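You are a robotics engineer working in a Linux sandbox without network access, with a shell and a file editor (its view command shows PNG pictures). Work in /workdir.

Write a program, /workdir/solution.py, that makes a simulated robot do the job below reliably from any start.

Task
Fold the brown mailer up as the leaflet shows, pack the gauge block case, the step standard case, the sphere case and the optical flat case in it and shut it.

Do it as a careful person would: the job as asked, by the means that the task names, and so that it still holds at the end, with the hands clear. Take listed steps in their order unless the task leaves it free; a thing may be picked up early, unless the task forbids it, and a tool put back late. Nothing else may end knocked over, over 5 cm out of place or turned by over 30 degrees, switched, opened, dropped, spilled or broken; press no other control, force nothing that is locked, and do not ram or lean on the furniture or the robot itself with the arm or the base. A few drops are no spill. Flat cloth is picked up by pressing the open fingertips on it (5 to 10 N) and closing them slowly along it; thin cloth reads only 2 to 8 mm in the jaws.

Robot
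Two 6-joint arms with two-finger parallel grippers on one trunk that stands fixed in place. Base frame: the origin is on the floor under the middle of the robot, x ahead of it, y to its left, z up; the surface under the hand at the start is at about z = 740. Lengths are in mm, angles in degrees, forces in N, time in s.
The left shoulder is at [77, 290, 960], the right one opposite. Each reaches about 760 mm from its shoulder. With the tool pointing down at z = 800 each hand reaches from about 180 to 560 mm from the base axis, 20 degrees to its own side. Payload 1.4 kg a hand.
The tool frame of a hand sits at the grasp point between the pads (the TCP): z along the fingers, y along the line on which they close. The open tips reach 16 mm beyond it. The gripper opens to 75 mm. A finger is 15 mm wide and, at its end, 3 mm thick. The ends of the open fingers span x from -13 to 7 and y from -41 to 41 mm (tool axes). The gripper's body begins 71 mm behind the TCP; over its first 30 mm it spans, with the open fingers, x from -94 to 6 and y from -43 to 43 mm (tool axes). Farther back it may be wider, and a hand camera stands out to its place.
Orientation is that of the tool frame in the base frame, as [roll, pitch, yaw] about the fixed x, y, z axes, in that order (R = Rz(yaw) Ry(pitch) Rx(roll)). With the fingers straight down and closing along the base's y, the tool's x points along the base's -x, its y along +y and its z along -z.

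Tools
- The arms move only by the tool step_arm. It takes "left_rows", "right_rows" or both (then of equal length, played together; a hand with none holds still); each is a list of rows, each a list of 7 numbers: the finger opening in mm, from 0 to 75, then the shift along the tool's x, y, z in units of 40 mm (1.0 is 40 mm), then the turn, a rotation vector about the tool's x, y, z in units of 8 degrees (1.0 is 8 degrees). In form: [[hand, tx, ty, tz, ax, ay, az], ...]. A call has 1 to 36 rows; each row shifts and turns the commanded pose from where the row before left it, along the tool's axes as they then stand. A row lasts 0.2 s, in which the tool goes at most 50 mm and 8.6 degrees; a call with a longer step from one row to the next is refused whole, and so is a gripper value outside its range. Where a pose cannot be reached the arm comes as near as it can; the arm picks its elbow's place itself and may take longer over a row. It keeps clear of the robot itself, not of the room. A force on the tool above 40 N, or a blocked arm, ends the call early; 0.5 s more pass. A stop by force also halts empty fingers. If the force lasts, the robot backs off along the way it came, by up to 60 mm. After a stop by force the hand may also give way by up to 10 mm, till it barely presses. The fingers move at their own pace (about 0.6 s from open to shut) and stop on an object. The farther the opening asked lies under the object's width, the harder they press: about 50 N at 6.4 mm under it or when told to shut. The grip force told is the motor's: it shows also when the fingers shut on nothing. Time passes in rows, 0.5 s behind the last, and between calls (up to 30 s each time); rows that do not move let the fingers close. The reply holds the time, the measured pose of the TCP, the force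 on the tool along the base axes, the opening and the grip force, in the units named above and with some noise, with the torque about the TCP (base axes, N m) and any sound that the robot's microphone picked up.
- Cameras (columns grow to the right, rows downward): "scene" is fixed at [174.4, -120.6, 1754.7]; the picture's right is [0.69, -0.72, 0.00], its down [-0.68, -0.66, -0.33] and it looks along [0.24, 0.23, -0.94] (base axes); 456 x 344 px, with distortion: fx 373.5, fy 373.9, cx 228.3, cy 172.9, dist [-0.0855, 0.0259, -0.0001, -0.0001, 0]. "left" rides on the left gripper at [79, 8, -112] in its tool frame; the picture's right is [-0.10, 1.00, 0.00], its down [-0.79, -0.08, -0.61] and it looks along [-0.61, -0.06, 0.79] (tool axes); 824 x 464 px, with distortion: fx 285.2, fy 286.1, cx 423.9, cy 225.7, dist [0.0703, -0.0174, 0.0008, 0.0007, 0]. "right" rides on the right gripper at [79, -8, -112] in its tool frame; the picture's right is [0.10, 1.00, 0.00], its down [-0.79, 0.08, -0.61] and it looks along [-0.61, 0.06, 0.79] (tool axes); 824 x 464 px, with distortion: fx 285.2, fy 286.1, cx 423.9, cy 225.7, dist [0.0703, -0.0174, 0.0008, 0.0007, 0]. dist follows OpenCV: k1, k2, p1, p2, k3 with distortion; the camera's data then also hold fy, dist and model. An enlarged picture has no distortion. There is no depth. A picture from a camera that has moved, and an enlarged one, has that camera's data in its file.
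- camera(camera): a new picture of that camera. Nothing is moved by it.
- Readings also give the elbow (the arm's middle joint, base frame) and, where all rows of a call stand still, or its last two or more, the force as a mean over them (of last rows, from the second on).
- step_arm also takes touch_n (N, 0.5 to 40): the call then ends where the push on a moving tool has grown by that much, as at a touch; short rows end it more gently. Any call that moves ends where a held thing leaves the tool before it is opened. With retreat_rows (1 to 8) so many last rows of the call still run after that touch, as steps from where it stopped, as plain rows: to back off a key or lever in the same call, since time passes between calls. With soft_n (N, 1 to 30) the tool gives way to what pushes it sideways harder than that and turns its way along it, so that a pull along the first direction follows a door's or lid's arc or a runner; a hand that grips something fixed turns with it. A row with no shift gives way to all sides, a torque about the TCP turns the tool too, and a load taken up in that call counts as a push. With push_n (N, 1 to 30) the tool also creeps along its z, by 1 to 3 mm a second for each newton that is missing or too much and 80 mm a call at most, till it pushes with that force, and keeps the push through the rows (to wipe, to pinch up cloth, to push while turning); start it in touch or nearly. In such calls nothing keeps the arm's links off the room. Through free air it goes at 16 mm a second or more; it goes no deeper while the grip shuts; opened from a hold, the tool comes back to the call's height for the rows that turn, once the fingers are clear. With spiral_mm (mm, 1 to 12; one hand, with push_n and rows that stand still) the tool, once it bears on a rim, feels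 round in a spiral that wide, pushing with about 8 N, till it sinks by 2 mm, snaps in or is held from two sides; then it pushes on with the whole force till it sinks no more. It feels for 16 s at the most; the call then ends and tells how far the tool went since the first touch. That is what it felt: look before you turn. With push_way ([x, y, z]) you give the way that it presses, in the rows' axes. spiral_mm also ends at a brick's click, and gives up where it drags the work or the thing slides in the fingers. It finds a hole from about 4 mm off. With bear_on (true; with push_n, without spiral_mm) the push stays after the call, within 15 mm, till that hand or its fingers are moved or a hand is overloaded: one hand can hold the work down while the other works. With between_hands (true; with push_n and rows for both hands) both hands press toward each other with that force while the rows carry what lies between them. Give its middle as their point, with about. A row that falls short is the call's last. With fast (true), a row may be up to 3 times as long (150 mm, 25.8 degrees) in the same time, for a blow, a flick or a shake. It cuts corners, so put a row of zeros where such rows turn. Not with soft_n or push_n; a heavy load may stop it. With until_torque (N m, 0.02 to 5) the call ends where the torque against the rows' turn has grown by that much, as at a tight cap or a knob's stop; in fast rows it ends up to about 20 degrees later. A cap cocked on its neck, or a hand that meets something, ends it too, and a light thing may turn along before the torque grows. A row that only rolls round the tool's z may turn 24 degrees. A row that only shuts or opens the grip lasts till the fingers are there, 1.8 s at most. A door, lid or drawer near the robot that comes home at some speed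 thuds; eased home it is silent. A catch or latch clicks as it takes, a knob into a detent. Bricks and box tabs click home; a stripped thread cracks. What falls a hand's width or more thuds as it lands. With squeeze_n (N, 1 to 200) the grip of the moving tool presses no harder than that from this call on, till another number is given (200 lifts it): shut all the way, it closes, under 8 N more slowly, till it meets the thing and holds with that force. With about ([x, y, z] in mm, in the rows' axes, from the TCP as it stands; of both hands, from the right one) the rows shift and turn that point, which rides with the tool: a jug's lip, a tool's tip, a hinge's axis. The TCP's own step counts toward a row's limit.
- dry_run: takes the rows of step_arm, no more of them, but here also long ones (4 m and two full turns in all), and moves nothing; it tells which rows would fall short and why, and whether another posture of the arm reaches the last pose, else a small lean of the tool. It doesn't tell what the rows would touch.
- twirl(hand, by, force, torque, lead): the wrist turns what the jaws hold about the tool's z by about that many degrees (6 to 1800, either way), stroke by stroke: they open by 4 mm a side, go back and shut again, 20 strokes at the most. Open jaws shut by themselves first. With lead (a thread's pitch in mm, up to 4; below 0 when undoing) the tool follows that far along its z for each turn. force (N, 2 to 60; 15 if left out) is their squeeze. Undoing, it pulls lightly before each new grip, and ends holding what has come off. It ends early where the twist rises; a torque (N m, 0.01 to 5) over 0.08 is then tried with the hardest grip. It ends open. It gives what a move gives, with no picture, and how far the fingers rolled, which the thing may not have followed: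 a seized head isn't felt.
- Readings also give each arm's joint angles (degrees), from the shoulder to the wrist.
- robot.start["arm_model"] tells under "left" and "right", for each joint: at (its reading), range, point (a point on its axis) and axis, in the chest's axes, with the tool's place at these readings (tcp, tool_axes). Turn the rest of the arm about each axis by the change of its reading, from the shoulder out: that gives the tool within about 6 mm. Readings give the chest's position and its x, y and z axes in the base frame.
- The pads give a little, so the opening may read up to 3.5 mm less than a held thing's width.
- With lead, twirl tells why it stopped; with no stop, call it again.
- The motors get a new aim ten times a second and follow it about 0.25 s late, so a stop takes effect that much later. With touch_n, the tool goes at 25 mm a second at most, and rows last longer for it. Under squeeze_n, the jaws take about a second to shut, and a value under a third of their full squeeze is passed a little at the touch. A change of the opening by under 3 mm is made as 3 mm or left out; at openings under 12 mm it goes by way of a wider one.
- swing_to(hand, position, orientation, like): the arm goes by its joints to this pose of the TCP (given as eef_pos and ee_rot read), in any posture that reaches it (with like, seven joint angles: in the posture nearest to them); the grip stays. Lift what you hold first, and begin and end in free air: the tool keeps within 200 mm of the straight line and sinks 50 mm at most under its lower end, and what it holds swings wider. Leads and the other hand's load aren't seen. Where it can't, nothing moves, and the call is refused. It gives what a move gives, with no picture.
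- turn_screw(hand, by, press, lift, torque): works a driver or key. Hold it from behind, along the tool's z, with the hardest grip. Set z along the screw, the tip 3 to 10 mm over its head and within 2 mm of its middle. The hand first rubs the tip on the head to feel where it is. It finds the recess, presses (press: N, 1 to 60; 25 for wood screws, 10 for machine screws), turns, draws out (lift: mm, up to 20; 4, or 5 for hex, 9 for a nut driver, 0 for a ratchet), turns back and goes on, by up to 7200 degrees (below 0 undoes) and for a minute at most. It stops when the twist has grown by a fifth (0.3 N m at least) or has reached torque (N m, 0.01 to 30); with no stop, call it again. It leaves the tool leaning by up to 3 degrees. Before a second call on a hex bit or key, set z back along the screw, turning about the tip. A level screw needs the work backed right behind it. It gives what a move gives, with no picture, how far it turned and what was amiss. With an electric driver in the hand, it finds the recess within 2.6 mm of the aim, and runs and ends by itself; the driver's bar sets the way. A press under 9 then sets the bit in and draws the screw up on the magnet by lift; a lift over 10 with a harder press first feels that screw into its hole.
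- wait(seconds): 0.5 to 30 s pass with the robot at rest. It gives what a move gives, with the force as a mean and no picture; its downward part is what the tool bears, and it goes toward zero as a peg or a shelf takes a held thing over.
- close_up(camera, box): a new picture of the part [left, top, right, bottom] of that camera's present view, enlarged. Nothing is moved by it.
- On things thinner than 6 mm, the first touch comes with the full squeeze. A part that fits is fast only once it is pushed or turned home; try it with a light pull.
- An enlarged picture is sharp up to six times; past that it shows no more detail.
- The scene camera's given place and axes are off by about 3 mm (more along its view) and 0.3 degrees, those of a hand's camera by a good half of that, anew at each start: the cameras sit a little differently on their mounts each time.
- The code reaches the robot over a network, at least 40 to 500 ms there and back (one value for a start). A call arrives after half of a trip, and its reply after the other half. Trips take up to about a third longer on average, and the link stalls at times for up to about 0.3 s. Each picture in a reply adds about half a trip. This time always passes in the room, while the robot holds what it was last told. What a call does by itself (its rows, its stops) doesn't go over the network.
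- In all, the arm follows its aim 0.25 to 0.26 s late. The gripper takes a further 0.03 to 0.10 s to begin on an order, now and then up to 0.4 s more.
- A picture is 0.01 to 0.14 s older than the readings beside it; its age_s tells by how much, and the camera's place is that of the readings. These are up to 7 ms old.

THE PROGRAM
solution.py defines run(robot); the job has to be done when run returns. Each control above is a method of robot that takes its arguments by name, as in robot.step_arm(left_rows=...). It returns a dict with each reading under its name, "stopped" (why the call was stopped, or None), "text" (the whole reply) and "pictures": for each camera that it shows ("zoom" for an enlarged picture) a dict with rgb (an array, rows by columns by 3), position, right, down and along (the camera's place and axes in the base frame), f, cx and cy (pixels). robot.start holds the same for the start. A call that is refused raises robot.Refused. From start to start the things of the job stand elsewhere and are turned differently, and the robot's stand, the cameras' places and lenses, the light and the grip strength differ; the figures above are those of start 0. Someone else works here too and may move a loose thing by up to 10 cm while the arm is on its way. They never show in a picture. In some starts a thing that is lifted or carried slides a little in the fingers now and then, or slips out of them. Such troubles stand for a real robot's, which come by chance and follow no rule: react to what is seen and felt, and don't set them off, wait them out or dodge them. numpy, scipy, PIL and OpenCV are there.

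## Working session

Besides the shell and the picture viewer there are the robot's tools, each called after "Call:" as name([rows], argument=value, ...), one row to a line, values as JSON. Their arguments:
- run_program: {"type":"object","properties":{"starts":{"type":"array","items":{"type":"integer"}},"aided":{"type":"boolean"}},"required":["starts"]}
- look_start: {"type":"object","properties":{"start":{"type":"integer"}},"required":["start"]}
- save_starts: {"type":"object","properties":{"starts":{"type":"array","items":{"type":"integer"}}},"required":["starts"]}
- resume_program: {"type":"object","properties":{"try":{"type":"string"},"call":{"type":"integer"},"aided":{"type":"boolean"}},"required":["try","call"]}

Start 0 reads:
t: 0.0
left_eef_pos: [306.6, 128.7, 1003.3]
left_ee_rot: [180.0, -0.5, 179.8]
left_force: [0.5, 0.4, 0.6]
left_torque: [-0.01, 0.02, 0.0]
left_opening: 75.0
left_gripper_force: 0.0
left_joint angles: [30.4, 15.1, 0.0, 82.2, 83.1, 89.8, 30.2]
left_elbow: [135.9, 254.9, 1215.0]
right_eef_pos: [306.8, -132.5, 982.3]
right_ee_rot: [179.9, -0.2, 179.8]
right_force: [0.1, 0.7, 0.0]
right_torque: [0.02, -0.01, 0.0]
right_opening: 75.0
right_gripper_force: 0.0
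right_joint angles: [29.8, 14.0, 0.0, 88.3, 77.8, 89.8, 30.0]
right_elbow: [132.9, -257.8, 1215.8]
chest position: [-0.0, 0.1, 959.9]
chest axes: [[1.0, -0.0002, 0.0], [0.0002, 1.0, 0.0], [0.0, 0.0, 1.0]]
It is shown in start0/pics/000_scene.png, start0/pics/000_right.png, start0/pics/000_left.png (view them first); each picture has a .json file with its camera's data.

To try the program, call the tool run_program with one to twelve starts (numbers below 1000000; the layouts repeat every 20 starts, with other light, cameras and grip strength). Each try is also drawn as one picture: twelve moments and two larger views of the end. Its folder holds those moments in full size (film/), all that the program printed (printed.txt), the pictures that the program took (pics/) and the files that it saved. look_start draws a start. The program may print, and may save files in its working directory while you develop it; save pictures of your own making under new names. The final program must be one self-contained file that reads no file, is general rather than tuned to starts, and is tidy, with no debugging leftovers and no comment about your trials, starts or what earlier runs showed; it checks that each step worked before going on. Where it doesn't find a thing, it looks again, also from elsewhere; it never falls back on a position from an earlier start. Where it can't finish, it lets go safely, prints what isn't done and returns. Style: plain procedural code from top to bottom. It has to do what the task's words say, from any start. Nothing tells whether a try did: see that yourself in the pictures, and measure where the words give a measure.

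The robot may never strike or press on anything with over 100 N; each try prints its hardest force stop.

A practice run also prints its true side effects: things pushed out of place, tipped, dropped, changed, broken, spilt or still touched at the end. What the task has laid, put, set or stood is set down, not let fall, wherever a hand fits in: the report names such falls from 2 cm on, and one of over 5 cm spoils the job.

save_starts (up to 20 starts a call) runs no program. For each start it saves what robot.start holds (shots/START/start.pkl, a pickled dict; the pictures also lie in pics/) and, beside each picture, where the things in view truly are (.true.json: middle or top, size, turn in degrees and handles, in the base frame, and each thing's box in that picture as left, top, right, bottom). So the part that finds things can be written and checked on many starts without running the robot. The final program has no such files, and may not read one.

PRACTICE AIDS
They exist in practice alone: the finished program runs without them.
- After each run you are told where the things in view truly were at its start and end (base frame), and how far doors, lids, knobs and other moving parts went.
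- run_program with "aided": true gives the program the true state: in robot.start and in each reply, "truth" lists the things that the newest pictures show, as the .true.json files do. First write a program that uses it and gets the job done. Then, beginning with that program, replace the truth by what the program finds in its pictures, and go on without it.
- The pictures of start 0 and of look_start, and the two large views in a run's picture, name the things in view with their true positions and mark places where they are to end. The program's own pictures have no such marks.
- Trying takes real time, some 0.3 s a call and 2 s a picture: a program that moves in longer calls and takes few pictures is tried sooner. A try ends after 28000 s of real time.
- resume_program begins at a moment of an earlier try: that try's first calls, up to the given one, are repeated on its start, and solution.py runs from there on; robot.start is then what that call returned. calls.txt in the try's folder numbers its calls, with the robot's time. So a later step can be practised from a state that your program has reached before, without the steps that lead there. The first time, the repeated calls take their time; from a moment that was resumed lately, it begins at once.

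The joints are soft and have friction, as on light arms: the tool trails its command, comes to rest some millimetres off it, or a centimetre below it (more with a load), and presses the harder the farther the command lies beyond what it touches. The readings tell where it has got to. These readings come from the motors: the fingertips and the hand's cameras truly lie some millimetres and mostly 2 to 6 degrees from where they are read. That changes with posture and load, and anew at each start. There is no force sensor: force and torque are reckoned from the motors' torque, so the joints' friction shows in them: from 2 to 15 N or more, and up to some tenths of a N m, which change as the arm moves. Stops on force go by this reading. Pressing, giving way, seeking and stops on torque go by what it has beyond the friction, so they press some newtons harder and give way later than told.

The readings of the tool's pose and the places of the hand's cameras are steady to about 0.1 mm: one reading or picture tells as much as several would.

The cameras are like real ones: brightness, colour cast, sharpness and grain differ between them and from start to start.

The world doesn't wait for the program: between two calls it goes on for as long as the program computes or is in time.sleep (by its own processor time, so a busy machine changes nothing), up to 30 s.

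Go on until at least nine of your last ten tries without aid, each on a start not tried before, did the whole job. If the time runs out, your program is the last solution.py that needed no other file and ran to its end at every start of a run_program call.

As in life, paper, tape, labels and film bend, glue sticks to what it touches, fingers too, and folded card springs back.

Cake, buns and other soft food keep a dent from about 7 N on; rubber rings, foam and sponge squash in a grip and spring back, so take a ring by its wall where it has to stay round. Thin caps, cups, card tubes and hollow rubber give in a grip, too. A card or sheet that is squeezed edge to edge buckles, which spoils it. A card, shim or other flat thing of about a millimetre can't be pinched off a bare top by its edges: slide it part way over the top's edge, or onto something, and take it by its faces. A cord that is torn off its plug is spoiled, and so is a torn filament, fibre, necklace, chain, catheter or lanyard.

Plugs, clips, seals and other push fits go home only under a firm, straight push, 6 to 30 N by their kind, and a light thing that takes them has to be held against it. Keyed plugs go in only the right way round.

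```bash
cd /workdir; ls -laR . | head -60; nproc; free -g; python3 -c "import cv2, numpy, scipy; print(cv2.__version__, numpy.__version__, scipy.__version__)"
```

```text
.:
total 16
drwxr-xr-x  4 agent agent 4096 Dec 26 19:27 .
drwxr-xr-x 22 root  root  4096 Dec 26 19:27 ..
drwxr-xr-x  2 agent agent 4096 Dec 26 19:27 pics
drwxr-xr-x  3 agent agent 4096 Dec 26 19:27 start0

./pics:
total 8
drwxr-xr-x 2 agent agent 4096 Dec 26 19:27 .
drwxr-xr-x 4 agent agent 4096 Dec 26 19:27 ..

./start0:
total 12
drwxr-xr-x 3 agent agent 4096 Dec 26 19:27 .
drwxr-xr-x 4 agent agent 4096 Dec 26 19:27 ..
drwxr-xr-x 2 agent agent 4096 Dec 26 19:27 pics

./start0/pics:
total 1260
drwxr-xr-x 2 agent agent   4096 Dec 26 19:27 .
drwxr-xr-x 3 agent agent   4096 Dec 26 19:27 ..
-rw-r--r-- 1 agent agent    275 Jan  1  1970 000_left.json
-rw-r--r-- 1 agent agent 440007 Jan  1  1970 000_left.png
-rw-r--r-- 1 agent agent    274 Jan  1  1970 000_right.json
-rw-r--r-- 1 agent agent 571482 Jan  1  1970 000_right.png
-rw-r--r-- 1 agent agent    277 Jan  1  1970 000_scene.json
-rw-r--r-- 1 agent agent 252347 Jan  1  1970 000_scene.png
2
               total        used        free      shared  buff/cache   available
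Mem:               3           0           3           0           0           3
Swap:              0           0           0
4.12.0 2.3.5 1.16.1
```

View /workdir/start0/pics/000_scene.png

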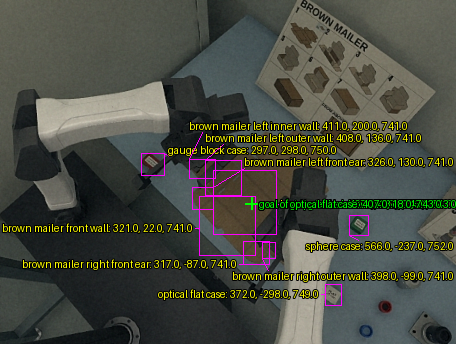

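View /workdir/start0/pics/000_right.png

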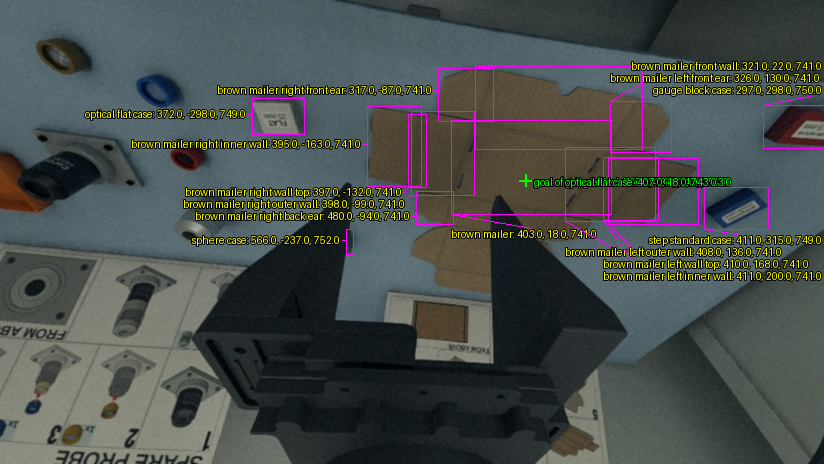

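View /workdir/start0/pics/000_left.png

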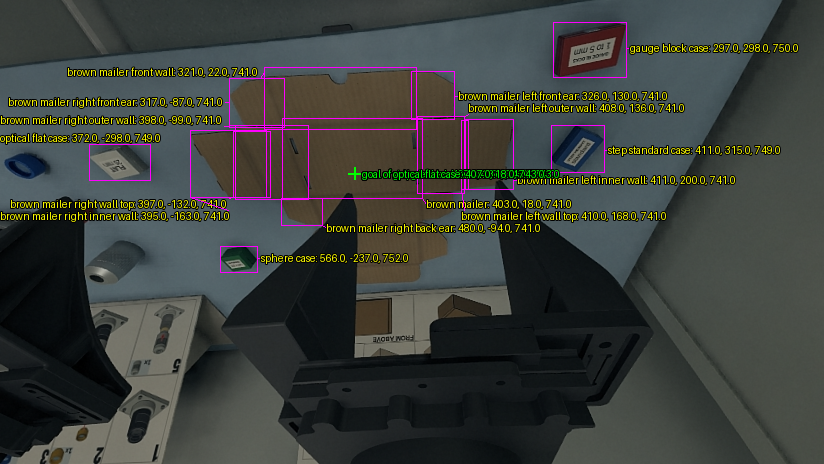

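Call:
save_starts(starts=[0,1,2,3,4,5,6,7,8,9,10,11,12,13,14,15,16,17,18,19])

```text
shots/0: start.pkl, pics/000_scene.true.json, pics/000_right.true.json, pics/000_left.true.json
shots/1: start.pkl, pics/000_scene.true.json, pics/000_right.true.json, pics/000_left.true.json
shots/2: start.pkl, pics/000_scene.true.json, pics/000_right.true.json, pics/000_left.true.json
shots/3: start.pkl, pics/000_scene.true.json, pics/000_right.true.json, pics/000_left.true.json
shots/4: start.pkl, pics/000_scene.true.json, pics/000_right.true.json, pics/000_left.true.json
shots/5: start.pkl, pics/000_scene.true.json, pics/000_right.true.json, pics/000_left.true.json
shots/6: start.pkl, pics/000_scene.true.json, pics/000_right.true.json, pics/000_left.true.json
shots/7: start.pkl, pics/000_scene.true.json, pics/000_right.true.json, pics/000_left.true.json
shots/8: start.pkl, pics/000_scene.true.json, pics/000_right.true.json, pics/000_left.true.json
shots/9: start.pkl, pics/000_scene.true.json, pics/000_right.true.json, pics/000_left.true.json
shots/10: start.pkl, pics/000_scene.true.json, pics/000_right.true.json, pics/000_left.true.json
shots/11: start.pkl, pics/000_scene.true.json, pics/000_right.true.json, pics/000_left.true.json
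shots/12: start.pkl, pics/000_scene.true.json, pics/000_right.true.json, pics/000_left.true.json
shots/13: start.pkl, pics/000_scene.true.json, pics/000_right.true.json, pics/000_left.true.json
shots/14: start.pkl, pics/000_scene.true.json, pics/000_right.true.json, pics/000_left.true.json
shots/15: start.pkl, pics/000_scene.true.json, pics/000_right.true.json, pics/000_left.true.json
shots/16: start.pkl, pics/000_scene.true.json, pics/000_right.true.json, pics/000_left.true.json
shots/17: start.pkl, pics/000_scene.true.json, pics/000_right.true.json, pics/000_left.true.json
shots/18: start.pkl, pics/000_scene.true.json, pics/000_right.true.json, pics/000_left.true.json
shots/19: start.pkl, pics/000_scene.true.json, pics/000_right.true.json, pics/000_left.true.json
```

```bash
cd /workdir; cat start0/pics/*.json; ls -R shots | head -30
```

```text
{"position": [226.6, 136.8, 1116.1], "right": [0.1029, 0.9947, -0.0003], "down": [0.7927, -0.0817, 0.6042], "along": [0.601, -0.0624, -0.7969], "f": 285.2, "cx": 423.9, "cy": 225.7, "fy": 286.1, "dist": [0.0703, -0.0174, 0.0008, 0.0007, 0], "model": "radial", "age_s": 0.051}{"position": [228.3, -140.4, 1095.1], "right": [-0.0925, 0.9957, 0.0022], "down": [0.7902, 0.0721, 0.6087], "along": [0.6058, 0.058, -0.7935], "f": 285.2, "cx": 423.9, "cy": 225.7, "fy": 286.1, "dist": [0.0703, -0.0174, 0.0008, 0.0007, 0], "model": "radial", "age_s": 0.038}{"position": [174.4, -120.6, 1754.7], "right": [0.6949, -0.7192, 0.0], "down": [-0.6785, -0.6556, -0.3314], "along": [0.2383, 0.2303, -0.9435], "f": 373.5, "cx": 228.3, "cy": 172.9, "fy": 373.9, "dist": [-0.0855, 0.0259, -0.0001, -0.0001, 0], "model": "radial", "age_s": 0.027}shots:
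0
1
10
11
12
13
14
15
16
17
18
19
2
3
4
5
6
7
8
9

shots/0:
pics
start.pkl

shots/0/pics:
000_left.json
000_left.png
000_left.true.json
```

```bash
cd /workdir; python3 -c "
import pickle, json
s=pickle.load(open('shots/0/start.pkl','rb'))
for k,v in s.items():
    if k=='pictures':
        for c,p in v.items(): print(c,{a:(b.shape if a=='rgb' else b) for a,b in p.items()})
    else: print(k,v)
for t in json.load(open('shots/0/pics/000_left.true.json')): print(t)
"; cat shots/0/pics/000_right.true.json | head -c 3000
```

```text
stopped None
text t: 0.0
left_eef_pos: [306.6, 128.7, 1003.3]
left_ee_rot: [180.0, -0.5, 179.8]
left_force: [0.5, 0.4, 0.6]
left_torque: [-0.01, 0.02, 0.0]
left_opening: 75.0
left_gripper_force: 0.0
left_joint angles: [30.4, 15.1, 0.0, 82.2, 83.1, 89.8, 30.2]
left_elbow: [135.9, 254.9, 1215.0]
right_eef_pos: [306.8, -132.5, 982.3]
right_ee_rot: [179.9, -0.2, 179.8]
right_force: [0.1, 0.7, 0.0]
right_torque: [0.02, -0.01, 0.0]
right_opening: 75.0
right_gripper_force: 0.0
right_joint angles: [29.8, 14.0, 0.0, 88.3, 77.8, 89.8, 30.0]
right_elbow: [132.9, -257.8, 1215.8]
chest position: [-0.0, 0.1, 959.9]
chest axes: [[1.0, -0.0002, 0.0], [0.0002, 1.0, 0.0], [0.0, 0.0, 1.0]]
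t 0.0
left_eef_pos [306.6, 128.7, 1003.3]
left_ee_rot [180.0, -0.5, 179.8]
left_force [0.5, 0.4, 0.6]
left_torque [-0.01, 0.02, 0.0]
left_opening 75.0
left_gripper_force 0.0
left_joint angles [30.4, 15.1, 0.0, 82.2, 83.1, 89.8, 30.2]
left_elbow [135.9, 254.9, 1215.0]
right_eef_pos [306.8, -132.5, 982.3]
right_ee_rot [179.9, -0.2, 179.8]
right_force [0.1, 0.7, 0.0]
right_torque [0.02, -0.01, 0.0]
right_opening 75.0
right_gripper_force 0.0
right_joint angles [29.8, 14.0, 0.0, 88.3, 77.8, 89.8, 30.0]
right_elbow [132.9, -257.8, 1215.8]
chest position [-0.0, 0.1, 959.9]
chest axes [[1.0, -0.0002, 0.0], [0.0002, 1.0, 0.0], [0.0, 0.0, 1.0]]
scene {'position': array([ 174.4, -120.6, 1754.7]), 'right': array([ 0.6949, -0.7192,  0.    ]), 'down': array([-0.6785, -0.6556, -0.3314]), 'along': array([ 0.2383,  0.2303, -0.9435]), 'f': 373.5, 'cx': 228.3, 'cy': 172.9, 'fy': 373.9, 'dist': array([-0.0855,  0.0259, -0.0001, -0.0001,  0.    ]), 'model': 'radial', 'age_s': 0.027, 'rgb': (344, 456, 3)}
right {'position': array([ 228.3, -140.4, 1095.1]), 'right': array([-0.0925,  0.9957,  0.0022]), 'down': array([0.7902, 0.0721, 0.6087]), 'along': array([ 0.6058,  0.058 , -0.7935]), 'f': 285.2, 'cx': 423.9, 'cy': 225.7, 'fy': 286.1, 'dist': array([ 0.0703, -0.0174,  0.0008,  0.0007,  0.    ]), 'model': 'radial', 'age_s': 0.038, 'rgb': (464, 824, 3)}
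left {'position': array([ 226.6,  136.8, 1116.1]), 'right': array([ 1.029e-01,  9.947e-01, -3.000e-04]), 'down': array([ 0.7927, -0.0817,  0.6042]), 'along': array([ 0.601 , -0.0624, -0.7969]), 'f': 285.2, 'cx': 423.9, 'cy': 225.7, 'fy': 286.1, 'dist': array([ 0.0703, -0.0174,  0.0008,  0.0007,  0.    ]), 'model': 'radial', 'age_s': 0.051, 'rgb': (464, 824, 3)}
arm_model {'left': {'at': [30.45, 15.08, 0.0, 82.24, 83.14, 89.78, 30.23], 'range': [[-148.0, 173.0], [-88.0, 118.0], [0.0, 0.0], [2.0, 175.0], [-88.0, 88.0], [2.0, 178.0], [-118.0, 118.0]], 'point': [[60.0, 300.0, -40.9], [77.2, 289.8, 0.0], [77.2, 289.8, 0.0], [136.4, 255.0, 254.9], [352.5, 128.0, 283.2], [386.1, 108.3, 208.9], [351.7, 128.4, 173.9]], 'axis': [[0.0, 0.0, -1.0], [0.5068, 0.8621, 0.0], [0.0, 0.0, 0.0], [0.5068, 0.8621, 0.0], [0.5068, 0.8621, 0.0], [0.8621, -0.5068, -0.008], [0.0088, -0.0007, 1.0]], 'slides': [False, False, False, False, False, False, False], 'tcp': [306.5, 128.6, 43.3], 'tool_axes': [[-1.0, 0.0037, 0.0088], [0.0037, 1.0, 0.0007], [-0.0088, 0.0007, -1.0]]}, 'right': {'at': [29.83, 13.99, 0.0, 88.32, 77.8, 89.82, 30.02], 'range': [[-148.0, 173.0], [-88.0, 118.0], [0.0, 0.0], [2.0, 175.0], [-88.0, 88.0], [2.0, 178.0], [-118.0, 118.0]], 'point': [[60.0, -300.0, -40.9], [77.3, -290.0, 0.0], [77.3, -290.0, 0.0], [132.7, -258.3, 256.2], [351.5, -132.8, 262.6], [385.6, -113.3, 188.5], [351.2, -132.9, 153.3]], 'axis': [[0.0, 0.0, 1.0], [-0.4975, 0.8675, 0.0], [0.0, 0.0, 0.0], [-0.4975, 0.8675, 0.0], [-0.4975, 0.8675, 0.0], [-0.8675, -0.4975, 0.0019], [-0.0031, 0.0017, -1.0]], 'slides': [False, False, False, False, False, False, False], 'tcp': [306.8, -132.5, 22.4], 'tool_axes': [[-1.0, 0.0033, 0.0032], [0.0033, 1.0, 0.0017], [-0.0031, 0.0017, -1.0]]}}
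time_s
things
{"time_s": 0.0, "things": [{"name": "brown mailer", "centre": [403.0, 18.0, 741.0], "size": [176.0, 108.0, 3.0], "yaw": -92.0, "tilt": 0, "foot_top_z": [740.0, 743.0], "box": [451, 120, 611, 214]}, {"name": "gauge block case", "centre": [297.0, 298.0, 750.0], "size": [58.0, 36.0, 20.0], "yaw": -86.0, "tilt": 0, "foot_top_z": [740.0, 760.0], "box": [763, 105, 858, 148]}, {"name": "brown mailer inside", "top": [407.0, 18.0, 743.0], "size": [132.0, 81.0], "yaw": -92.0}, {"name": "step standard case", "centre": [411.0, 315.0, 749.0], "size": [50.0, 36.0, 18.0], "yaw": 153.0, "tilt": 0, "foot_top_z": [740.0, 758.0], "box": [704, 187, 768, 229]}, {"name": "sphere case", "centre": [566.0, -237.0, 752.0], "size": [36.0, 36.0, 24.0], "yaw": 96.0, "tilt": 0, "foot_top_z": [740.0, 764.0], "box": [346, 229, 353, 254]}, {"name": "optical flat case", "centre": [372.0, -298.0, 749.0], "size": [42.0, 36.0, 18.0], "yaw": -82.0, "tilt": 0, "foot_top_z": [740.0, 758.0], "box": [252, 98, 304, 134]}, {"name": "brown mailer right front ear", "centre": [317.0, -87.0, 741.0], "handles": [[320.0, -105.0, 741.0]], "moves": "turns", "axis": [-1.0, 0.04, 0.0], "pivot": [316.0, -63.0, 741.0], "now": -0.0, "shut_open": [90.0, 0.0], "box": [438, 68, 493, 121]}, {"name": "brown mailer right wall top", "centre": [397.0, -132.0, 741.0], "moves": "turns", "axis": [-1.0, 0.04, 0.0], "pivot": [397.0, -128.0, 741.0], "now": 0.0, "shut_open": [90.0, 0.0], "box": [408, 114, 426, 187]}, {"name": "brown mailer right inner wall", "centre": [395.0, -163.0, 741.0], "handles": [[394.0, -184.0, 741.0]], "moves": "turns", "axis": [-1.0, 0.04, 0.0], "pivot": [397.0, -135.0, 741.0], "now": 0.0, "shut_open": [90.0, 0.0], "box": [367, 106, 421, 186]}, {"name": "brown mailer right outer wall", "centre": [398.0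, -99.0, 741.0], "moves": "turns", "axis": [-1.0, 0.04, 0.0], "pivot": [399.0, -70.0, 741.0], "now": -0.0, "shut_open": [90.0, 0.0], "box": [411, 111, 474, 195]}, {"name": "brown mailer left front ear", "centre": [326.0, 130.0, 741.0], "handles": [[331.0, 148.0, 741.0]], "moves": "turns", "axis": [1.0, -0.04, 0.0], "pivot": [323.0, 107.0, 741.0], "now": -0.0, "shut_open": [90.0, 0.0], "box": [610, 101, 671, 152]}, {"name": "brown mailer front wall", "centre": [321.0, 22.0, 741.0], "moves": "turns", "axis": [0.04, 1.0, 0.0], "pivot": [349.0, 21.0, 741.0], "now": 0.0, "shut_open": [90.0, 0.0], "box": [475, 66, 642, 149]}, {"name": "brown mailer left outer wall", "centre": [408.0, 136.0, 741.0], "moves": "turns", "axis": [1.0, -0.04, 0.0], "pivot": [407.0, 106.0, 741.0], "now": -0.0, "shut_open": [90.0, 0.0], "box": [565, 147, 655, 221]}, {"name": "brown mailer left wall top", "centre": [410.0, 168.0, 741.0], "moves": "turns", "axis": [1.0, -0.04, 0.0], "pivot": [410.0, 164.0, 741.0], "now": 0.0, "shut_open": [90.0, 0.0], "box": [603, 157, 658, 220]}, {"name": "brown mailer left inner wall", "centre": [411.0, 200.0, 741.0], "handles": [[412.0, 220.0, 741.0]], "moves": "turns", "axis": [1.0, -0.04
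```

```bash
cd /workdir; python3 -c "
from PIL import Image
W,H=456,344
for part in range(2):
    im=Image.new('RGB',(W*4,H*3))
    for i in range(10):
        im.paste(Image.open(f'shots/{i+10*part}/pics/000_scene.png'),((i%4)*W,(i//4)*H))
    im.save(f'pics/scenes{part}.png')
"
```

```text
(no output)
```

```bash
cd /workdir; python3 -c "
import json
for s in range(20):
    d={}
    for c in ['scene','left','right']:
        for t in json.load(open(f'shots/{s}/pics/000_{c}.true.json'))['things']:
            d[t['name']]=t
    if s==0:
        for t in d.values(): print({k:v for k,v in t.items() if k!='box'})
    print('--',s)
    for n,t in d.items():
        if 'size' in t and 'inside' not in n: print('   ',n,t.get('centre'),t['size'],t['yaw'])
"
```

```text
{'name': 'brown mailer', 'centre': [403.0, 18.0, 741.0], 'size': [176.0, 108.0, 3.0], 'yaw': -92.0, 'tilt': 0, 'foot_top_z': [740.0, 743.0]}
{'name': 'gauge block case', 'centre': [297.0, 298.0, 750.0], 'size': [58.0, 36.0, 20.0], 'yaw': -86.0, 'tilt': 0, 'foot_top_z': [740.0, 760.0]}
{'name': 'brown mailer inside', 'top': [407.0, 18.0, 743.0], 'size': [132.0, 81.0], 'yaw': -92.0}
{'name': 'step standard case', 'centre': [411.0, 315.0, 749.0], 'size': [50.0, 36.0, 18.0], 'yaw': 153.0, 'tilt': 0, 'foot_top_z': [740.0, 758.0]}
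{'name': 'sphere case', 'centre': [566.0, -237.0, 752.0], 'size': [36.0, 36.0, 24.0], 'yaw': 96.0, 'tilt': 0, 'foot_top_z': [740.0, 764.0]}
{'name': 'optical flat case', 'centre': [372.0, -298.0, 749.0], 'size': [42.0, 36.0, 18.0], 'yaw': -82.0, 'tilt': 0, 'foot_top_z': [740.0, 758.0]}
{'name': 'brown mailer right front ear', 'centre': [317.0, -87.0, 741.0], 'handles': [[320.0, -105.0, 741.0]], 'moves': 'turns', 'axis': [-1.0, 0.04, 0.0], 'pivot': [316.0, -63.0, 741.0], 'now': -0.0, 'shut_open': [90.0, 0.0]}
{'name': 'brown mailer right wall top', 'centre': [397.0, -132.0, 741.0], 'moves': 'turns', 'axis': [-1.0, 0.04, 0.0], 'pivot': [397.0, -128.0, 741.0], 'now': 0.0, 'shut_open': [90.0, 0.0]}
{'name': 'brown mailer right inner wall', 'centre': [395.0, -163.0, 741.0], 'handles': [[394.0, -184.0, 741.0]], 'moves': 'turns', 'axis': [-1.0, 0.04, 0.0], 'pivot': [397.0, -135.0, 741.0], 'now': 0.0, 'shut_open': [90.0, 0.0]}
{'name': 'brown mailer right outer wall', 'centre': [398.0, -99.0, 741.0], 'moves': 'turns', 'axis': [-1.0, 0.04, 0.0], 'pivot': [399.0, -70.0, 741.0], 'now': -0.0, 'shut_open': [90.0, 0.0]}
{'name': 'brown mailer left front ear', 'centre': [326.0, 130.0, 741.0], 'handles': [[331.0, 148.0, 741.0]], 'moves': 'turns', 'axis': [1.0, -0.04, 0.0], 'pivot': [323.0, 107.0, 741.0], 'now': -0.0, 'shut_open': [90.0, 0.0]}
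{'name': 'brown mailer front wall', 'centre': [321.0, 22.0, 741.0], 'moves': 'turns', 'axis': [0.04, 1.0, 0.0], 'pivot': [349.0, 21.0, 741.0], 'now': 0.0, 'shut_open': [90.0, 0.0]}
{'name': 'brown mailer left outer wall', 'centre': [408.0, 136.0, 741.0], 'moves': 'turns', 'axis': [1.0, -0.04, 0.0], 'pivot': [407.0, 106.0, 741.0], 'now': -0.0, 'shut_open': [90.0, 0.0]}
{'name': 'brown mailer left wall top', 'centre': [410.0, 168.0, 741.0], 'moves': 'turns', 'axis': [1.0, -0.04, 0.0], 'pivot': [410.0, 164.0, 741.0], 'now': 0.0, 'shut_open': [90.0, 0.0]}
{'name': 'brown mailer left inner wall', 'centre': [411.0, 200.0, 741.0], 'handles': [[412.0, 220.0, 741.0]], 'moves': 'turns', 'axis': [1.0, -0.04, 0.0], 'pivot': [410.0, 171.0, 741.0], 'now': 0.0, 'shut_open': [90.0, 0.0]}
{'name': 'brown mailer right back ear', 'centre': [480.0, -94.0, 741.0], 'handles': [[475.0, -112.0, 741.0]], 'moves': 'turns', 'axis': [-1.0, 0.04, 0.0], 'pivot': [483.0, -70.0, 741.0], 'now': 0.0, 'shut_open': [90.0, 0.0]}
-- 0
    brown mailer [403.0, 18.0, 741.0] [176.0, 108.0, 3.0] -92.0
    gauge block case [297.0, 298.0, 750.0] [58.0, 36.0, 20.0] -86.0
    step standard case [411.0, 315.0, 749.0] [50.0, 36.0, 18.0] 153.0
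    sphere case [566.0, -237.0, 752.0] [36.0, 36.0, 24.0] 96.0
    optical flat case [372.0, -298.0, 749.0] [42.0, 36.0, 18.0] -82.0
-- 1
    brown mailer [343.0, 46.0, 741.0] [176.0, 108.0, 3.0] -88.0
    gauge block case [347.0, 321.0, 750.0] [58.0, 36.0, 20.0] 68.0
    step standard case [446.0, 356.0, 749.0] [50.0, 36.0, 18.0] -26.0
    sphere case [340.0, -231.0, 752.0] [36.0, 36.0, 24.0] -42.0
    optical flat case [547.0, -231.0, 749.0] [42.0, 36.0, 18.0] 130.0
-- 2
    brown mailer [463.0, 101.0, 741.0] [176.0, 108.0, 3.0] -83.0
    gauge block case [345.0, 267.0, 750.0] [58.0, 36.0, 20.0] 139.0
    step standard case [524.0, 384.0, 749.0] [50.0, 36.0, 18.0] 92.0
    sphere case [443.0, -165.0, 752.0] [36.0, 36.0, 24.0] 70.0
    optical flat case [645.0, -184.0, 749.0] [42.0, 36.0, 18.0] 129.0
    blue lens [415.0, -420.0, 750.0] [30.0, 30.0, 21.0] -90.0
    scratched gold lens [395.0, -500.0, 750.0] [30.0, 30.0, 21.0] -90.0
    red stop ring [495.0, -420.0, 750.0] [30.0, 30.0, 21.0] -90.0
-- 3
    brown mailer [445.0, 115.0, 741.0] [176.0, 108.0, 3.0] -96.0
    gauge block case [659.0, 395.0, 750.0] [58.0, 36.0, 20.0] -16.0
    step standard case [413.0, 425.0, 749.0] [50.0, 36.0, 18.0] -99.0
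    sphere case [526.0, -109.0, 752.0] [36.0, 36.0, 24.0] -178.0
    optical flat case [415.0, -254.0, 749.0] [42.0, 36.0, 18.0] -116.0
-- 4
    brown mailer [409.0, 10.0, 741.0] [176.0, 108.0, 3.0] -88.0
    gauge block case [371.0, 354.0, 750.0] [58.0, 36.0, 20.0] 110.0
    step standard case [445.0, 391.0, 749.0] [50.0, 36.0, 18.0] 45.0
    sphere case [321.0, -342.0, 752.0] [36.0, 36.0, 24.0] 1.0
    optical flat case [535.0, -208.0, 749.0] [42.0, 36.0, 18.0] -69.0
    scratched gold lens [345.0, -500.0, 750.0] [30.0, 30.0, 21.0] -90.0
    blue lens [365.0, -420.0, 750.0] [30.0, 30.0, 21.0] -90.0
    red stop ring [445.0, -420.0, 750.0] [30.0, 30.0, 21.0] -90.0
    probe hood [535.0, -420.0, 772.0] [44.0, 44.0, 65.0] -90.0
-- 5
    brown mailer [375.0, 67.0, 741.0] [176.0, 108.0, 3.0] -94.0
    gauge block case [394.0, 355.0, 750.0] [58.0, 36.0, 20.0] -175.0
    step standard case [292.0, 260.0, 749.0] [50.0, 36.0, 18.0] -97.0
    sphere case [601.0, -185.0, 752.0] [36.0, 36.0, 24.0] 36.0
    optical flat case [516.0, -161.0, 749.0] [42.0, 36.0, 18.0] 13.0
    scratched gold lens [345.0, -500.0, 750.0] [30.0, 30.0, 21.0] -90.0
    blue lens [365.0, -420.0, 750.0] [30.0, 30.0, 21.0] -90.0
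    red stop ring [445.0, -420.0, 750.0] [30.0, 30.0, 21.0] -90.0
    probe hood [535.0, -420.0, 772.0] [44.0, 44.0, 65.0] -90.0
-- 6
    brown mailer [351.0, 21.0, 741.0] [176.0, 108.0, 3.0] -91.0
    gauge block case [381.0, 365.0, 750.0] [58.0, 36.0, 20.0] 48.0
    step standard case [498.0, 205.0, 749.0] [50.0, 36.0, 18.0] 1.0
    sphere case [339.0, -367.0, 752.0] [36.0, 36.0, 24.0] -59.0
    optical flat case [455.0, -236.0, 749.0] [42.0, 36.0, 18.0] 98.0
-- 7
    brown mailer [309.0, 15.0, 741.0] [176.0, 108.0, 3.0] -68.0
    gauge block case [275.0, 268.0, 750.0] [58.0, 36.0, 20.0] -159.0
    step standard case [410.0, 301.0, 749.0] [50.0, 36.0, 18.0] -40.0
    sphere case [494.0, -179.0, 752.0] [36.0, 36.0, 24.0] 74.0
    optical flat case [297.0, -245.0, 749.0] [42.0, 36.0, 18.0] 89.0
-- 8
    brown mailer [328.0, 13.0, 741.0] [176.0, 108.0, 3.0] -88.0
    gauge block case [273.0, 300.0, 750.0] [58.0, 36.0, 20.0] -75.0
    step standard case [441.0, 192.0, 749.0] [50.0, 36.0, 18.0] 39.0
    sphere case [314.0, -247.0, 752.0] [36.0, 36.0, 24.0] -170.0
    optical flat case [588.0, -173.0, 749.0] [42.0, 36.0, 18.0] -3.0
-- 9
    brown mailer [457.0, 136.0, 741.0] [176.0, 108.0, 3.0] -85.0
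    gauge block case [460.0, 476.0, 750.0] [58.0, 36.0, 20.0] -59.0
    step standard case [346.0, 323.0, 749.0] [50.0, 36.0, 18.0] -115.0
    sphere case [537.0, -274.0, 752.0] [36.0, 36.0, 24.0] -94.0
    optical flat case [463.0, -247.0, 749.0] [42.0, 36.0, 18.0] -160.0
-- 10
    brown mailer [424.0, 30.0, 741.0] [176.0, 108.0, 3.0] -80.0
    gauge block case [631.0, 236.0, 750.0] [58.0, 36.0, 20.0] -62.0
    step standard case [306.0, 332.0, 749.0] [50.0, 36.0, 18.0] 140.0
    sphere case [413.0, -259.0, 752.0] [36.0, 36.0, 24.0] -95.0
    optical flat case [300.0, -187.0, 749.0] [42.0, 36.0, 18.0] -97.0
-- 11
    brown mailer [325.0, 10.0, 741.0] [176.0, 108.0, 3.0] -111.0
    gauge block case [376.0, 284.0, 750.0] [58.0, 36.0, 20.0] 68.0
    step standard case [340.0, 383.0, 749.0] [50.0, 36.0, 18.0] -162.0
    sphere case [507.0, -243.0, 752.0] [36.0, 36.0, 24.0] 152.0
    optical flat case [337.0, -289.0, 749.0] [42.0, 36.0, 18.0] -121.0
-- 12
    brown mailer [326.0, -17.0, 741.0] [176.0, 108.0, 3.0] -67.0
    gauge block case [500.0, 249.0, 750.0] [58.0, 36.0, 20.0] 48.0
    step standard case [277.0, 364.0, 749.0] [50.0, 36.0, 18.0] 145.0
    sphere case [554.0, -237.0, 752.0] [36.0, 36.0, 24.0] -16.0
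    optical flat case [434.0, -262.0, 749.0] [42.0, 36.0, 18.0] 52.0
-- 13
    brown mailer [435.0, 138.0, 741.0] [176.0, 108.0, 3.0] -97.0
    gauge block case [660.0, 283.0, 750.0] [58.0, 36.0, 20.0] 143.0
    step standard case [594.0, 370.0, 749.0] [50.0, 36.0, 18.0] 40.0
    sphere case [527.0, -215.0, 752.0] [36.0, 36.0, 24.0] 65.0
    optical flat case [548.0, -144.0, 749.0] [42.0, 36.0, 18.0] -16.0
    scratched gold lens [395.0, -450.0, 750.0] [30.0, 30.0, 21.0] -90.0
    blue lens [415.0, -370.0, 750.0] [30.0, 30.0, 21.0] -90.0
    red stop ring [495.0, -370.0, 750.0] [30.0, 30.0, 21.0] -90.0
    probe hood [585.0, -370.0, 772.0] [44.0, 44.0, 65.0] -90.0
-- 14
    brown mailer [460.0, 93.0, 741.0] [176.0, 108.0, 3.0] -114.0
    gauge block case [487.0, 339.0, 750.0] [58.0, 36.0, 20.0] -145.0
    step standard case [396.0, 322.0, 749.0] [50.0, 36.0, 18.0] 56.0
    sphere case [484.0, -133.0, 752.0] [36.0, 36.0, 24.0] -13.0
    optical flat case [408.0, -203.0, 749.0] [42.0, 36.0, 18.0] -7.0
-- 15
    brown mailer [411.0, 53.0, 741.0] [176.0, 108.0, 3.0] -100.0
    gauge block case [491.0, 397.0, 750.0] [58.0, 36.0, 20.0] 151.0
    step standard case [605.0, 333.0, 749.0] [50.0, 36.0, 18.0] -104.0
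    sphere case [564.0, -347.0, 752.0] [36.0, 36.0, 24.0] 48.0
    optical flat case [535.0, -230.0, 749.0] [42.0, 36.0, 18.0] 142.0
-- 16
    brown mailer [432.0, 112.0, 741.0] [176.0, 108.0, 3.0] -112.0
    gauge block case [475.0, 403.0, 750.0] [58.0, 36.0, 20.0] 82.0
    step standard case [320.0, 354.0, 749.0] [50.0, 36.0, 18.0] 74.0
    sphere case [535.0, -164.0, 752.0] [36.0, 36.0, 24.0] 118.0
    optical flat case [372.0, -219.0, 749.0] [42.0, 36.0, 18.0] -36.0
-- 17
    brown mailer [342.0, 90.0, 741.0] [176.0, 108.0, 3.0] -83.0
    gauge block case [590.0, 280.0, 750.0] [58.0, 36.0, 20.0] -38.0
    step standard case [491.0, 400.0, 749.0] [50.0, 36.0, 18.0] -18.0
    sphere case [268.0, -329.0, 752.0] [36.0, 36.0, 24.0] -117.0
    optical flat case [379.0, -175.0, 749.0] [42.0, 36.0, 18.0] 3.0
-- 18
    brown mailer [391.0, 29.0, 741.0] [176.0, 108.0, 3.0] -125.0
    gauge block case [359.0, 322.0, 750.0] [58.0, 36.0, 20.0] -27.0
    step standard case [520.0, 373.0, 749.0] [50.0, 36.0, 18.0] 106.0
    sphere case [363.0, -320.0, 752.0] [36.0, 36.0, 24.0] 50.0
    optical flat case [338.0, -235.0, 749.0] [42.0, 36.0, 18.0] -96.0
-- 19
    brown mailer [413.0, -35.0, 741.0] [176.0, 108.0, 3.0] -73.0
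    gauge block case [338.0, 291.0, 750.0] [58.0, 36.0, 20.0] -151.0
    step standard case [512.0, 287.0, 749.0] [50.0, 36.0, 18.0] 95.0
    sphere case [336.0, -367.0, 752.0] [36.0, 36.0, 24.0] 172.0
    optical flat case [591.0, -293.0, 749.0] [42.0, 36.0, 18.0] -133.0
```

View /workdir/pics/scenes0.png

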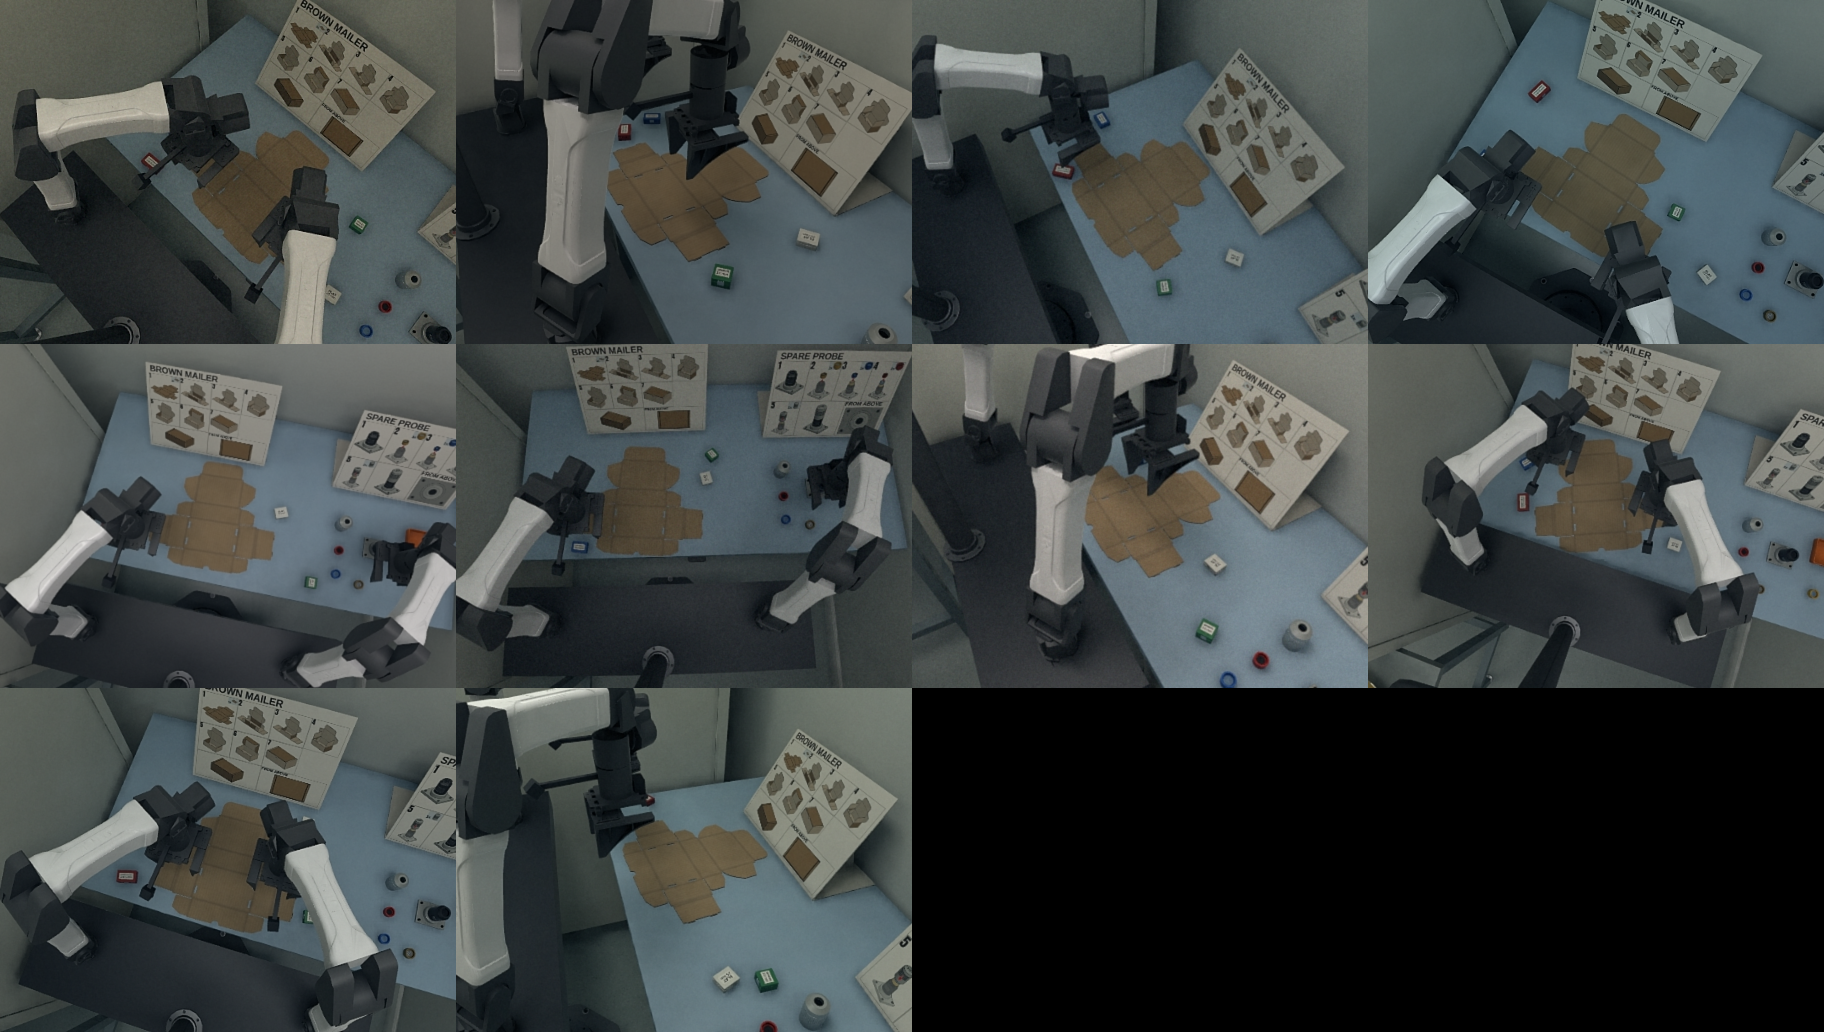

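View /workdir/pics/scenes1.png

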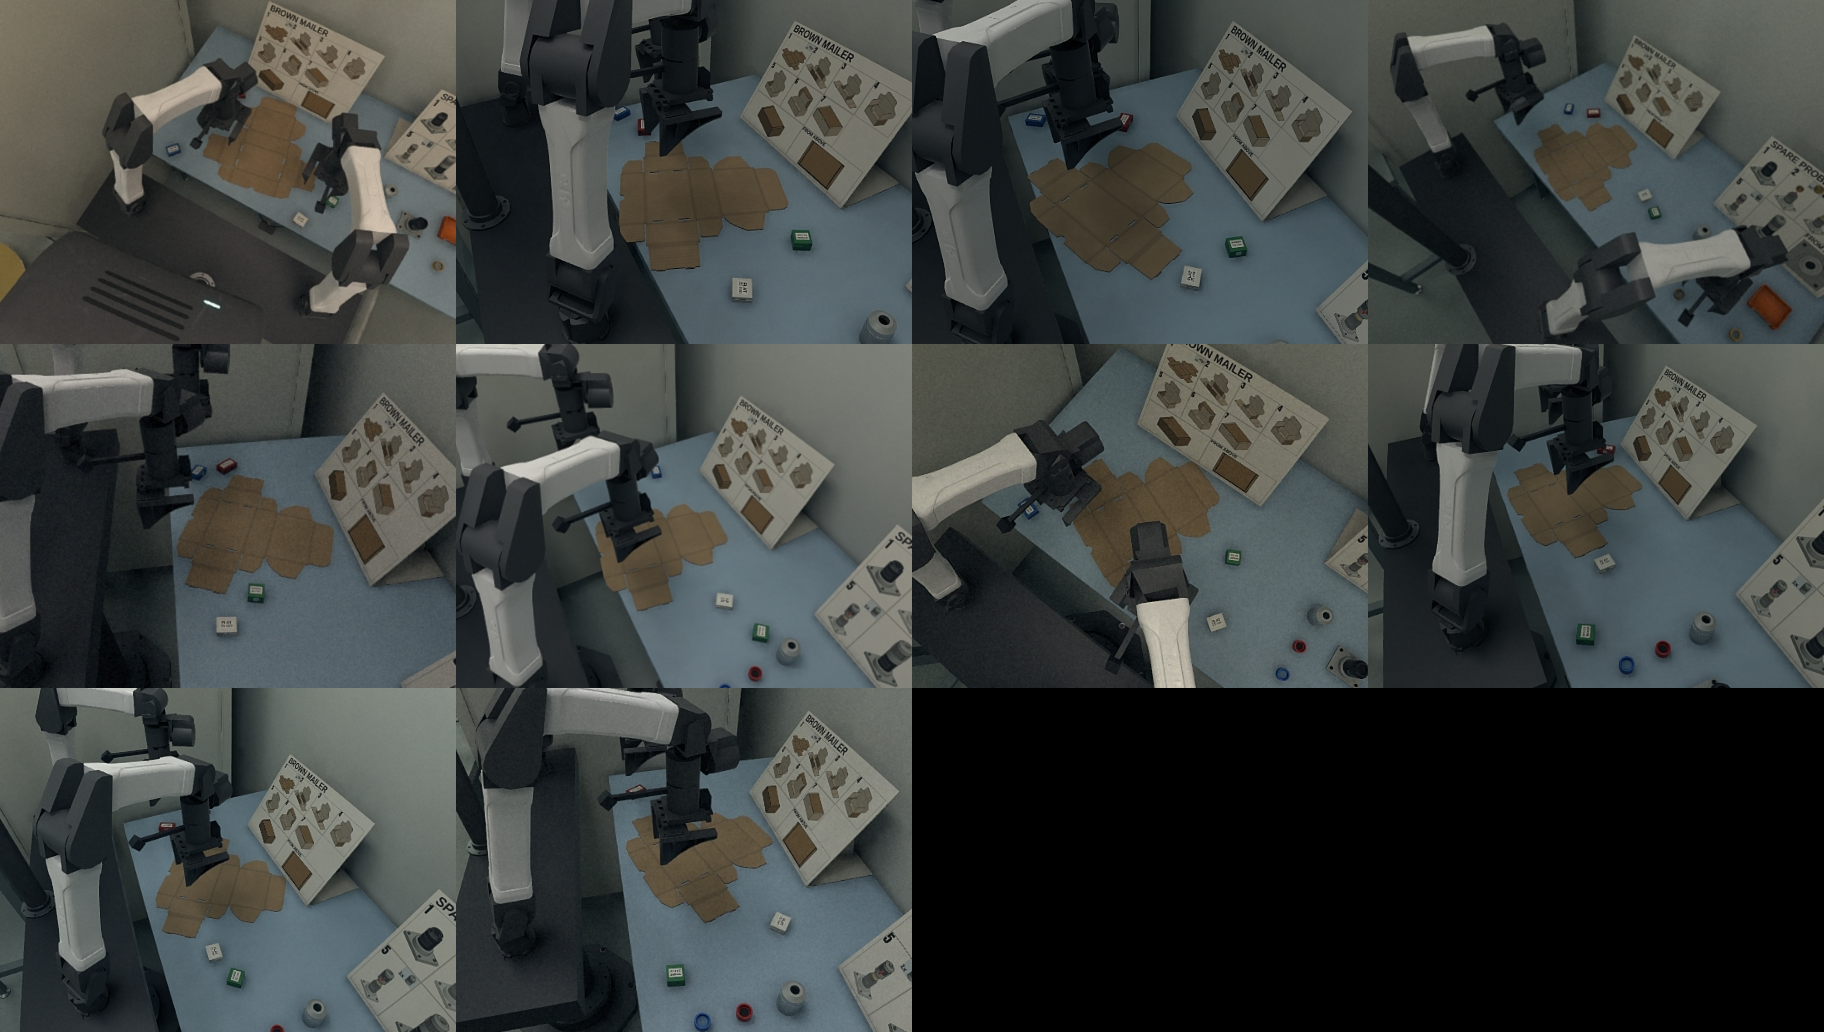

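```bash
cd /workdir; cat > solution.py <<'EOF'
import numpy as np
from PIL import Image
def run(robot):
    print([a for a in dir(robot) if not a.startswith('_')])
    boxes=[[108,0,184,57],[178,0,254,57],[108,35,184,92],[178,35,254,92],[60,95,220,215]]
    for i,b in enumerate(boxes):
        r=robot.close_up(camera='scene',box=b)
        p=r['pictures']['zoom']
        print({k:(v.shape if k=='rgb' else v) for k,v in p.items()}, r['text'][:300])
    for t in robot.start['truth']: print(t)
EOF
```

```text
(no output)
```

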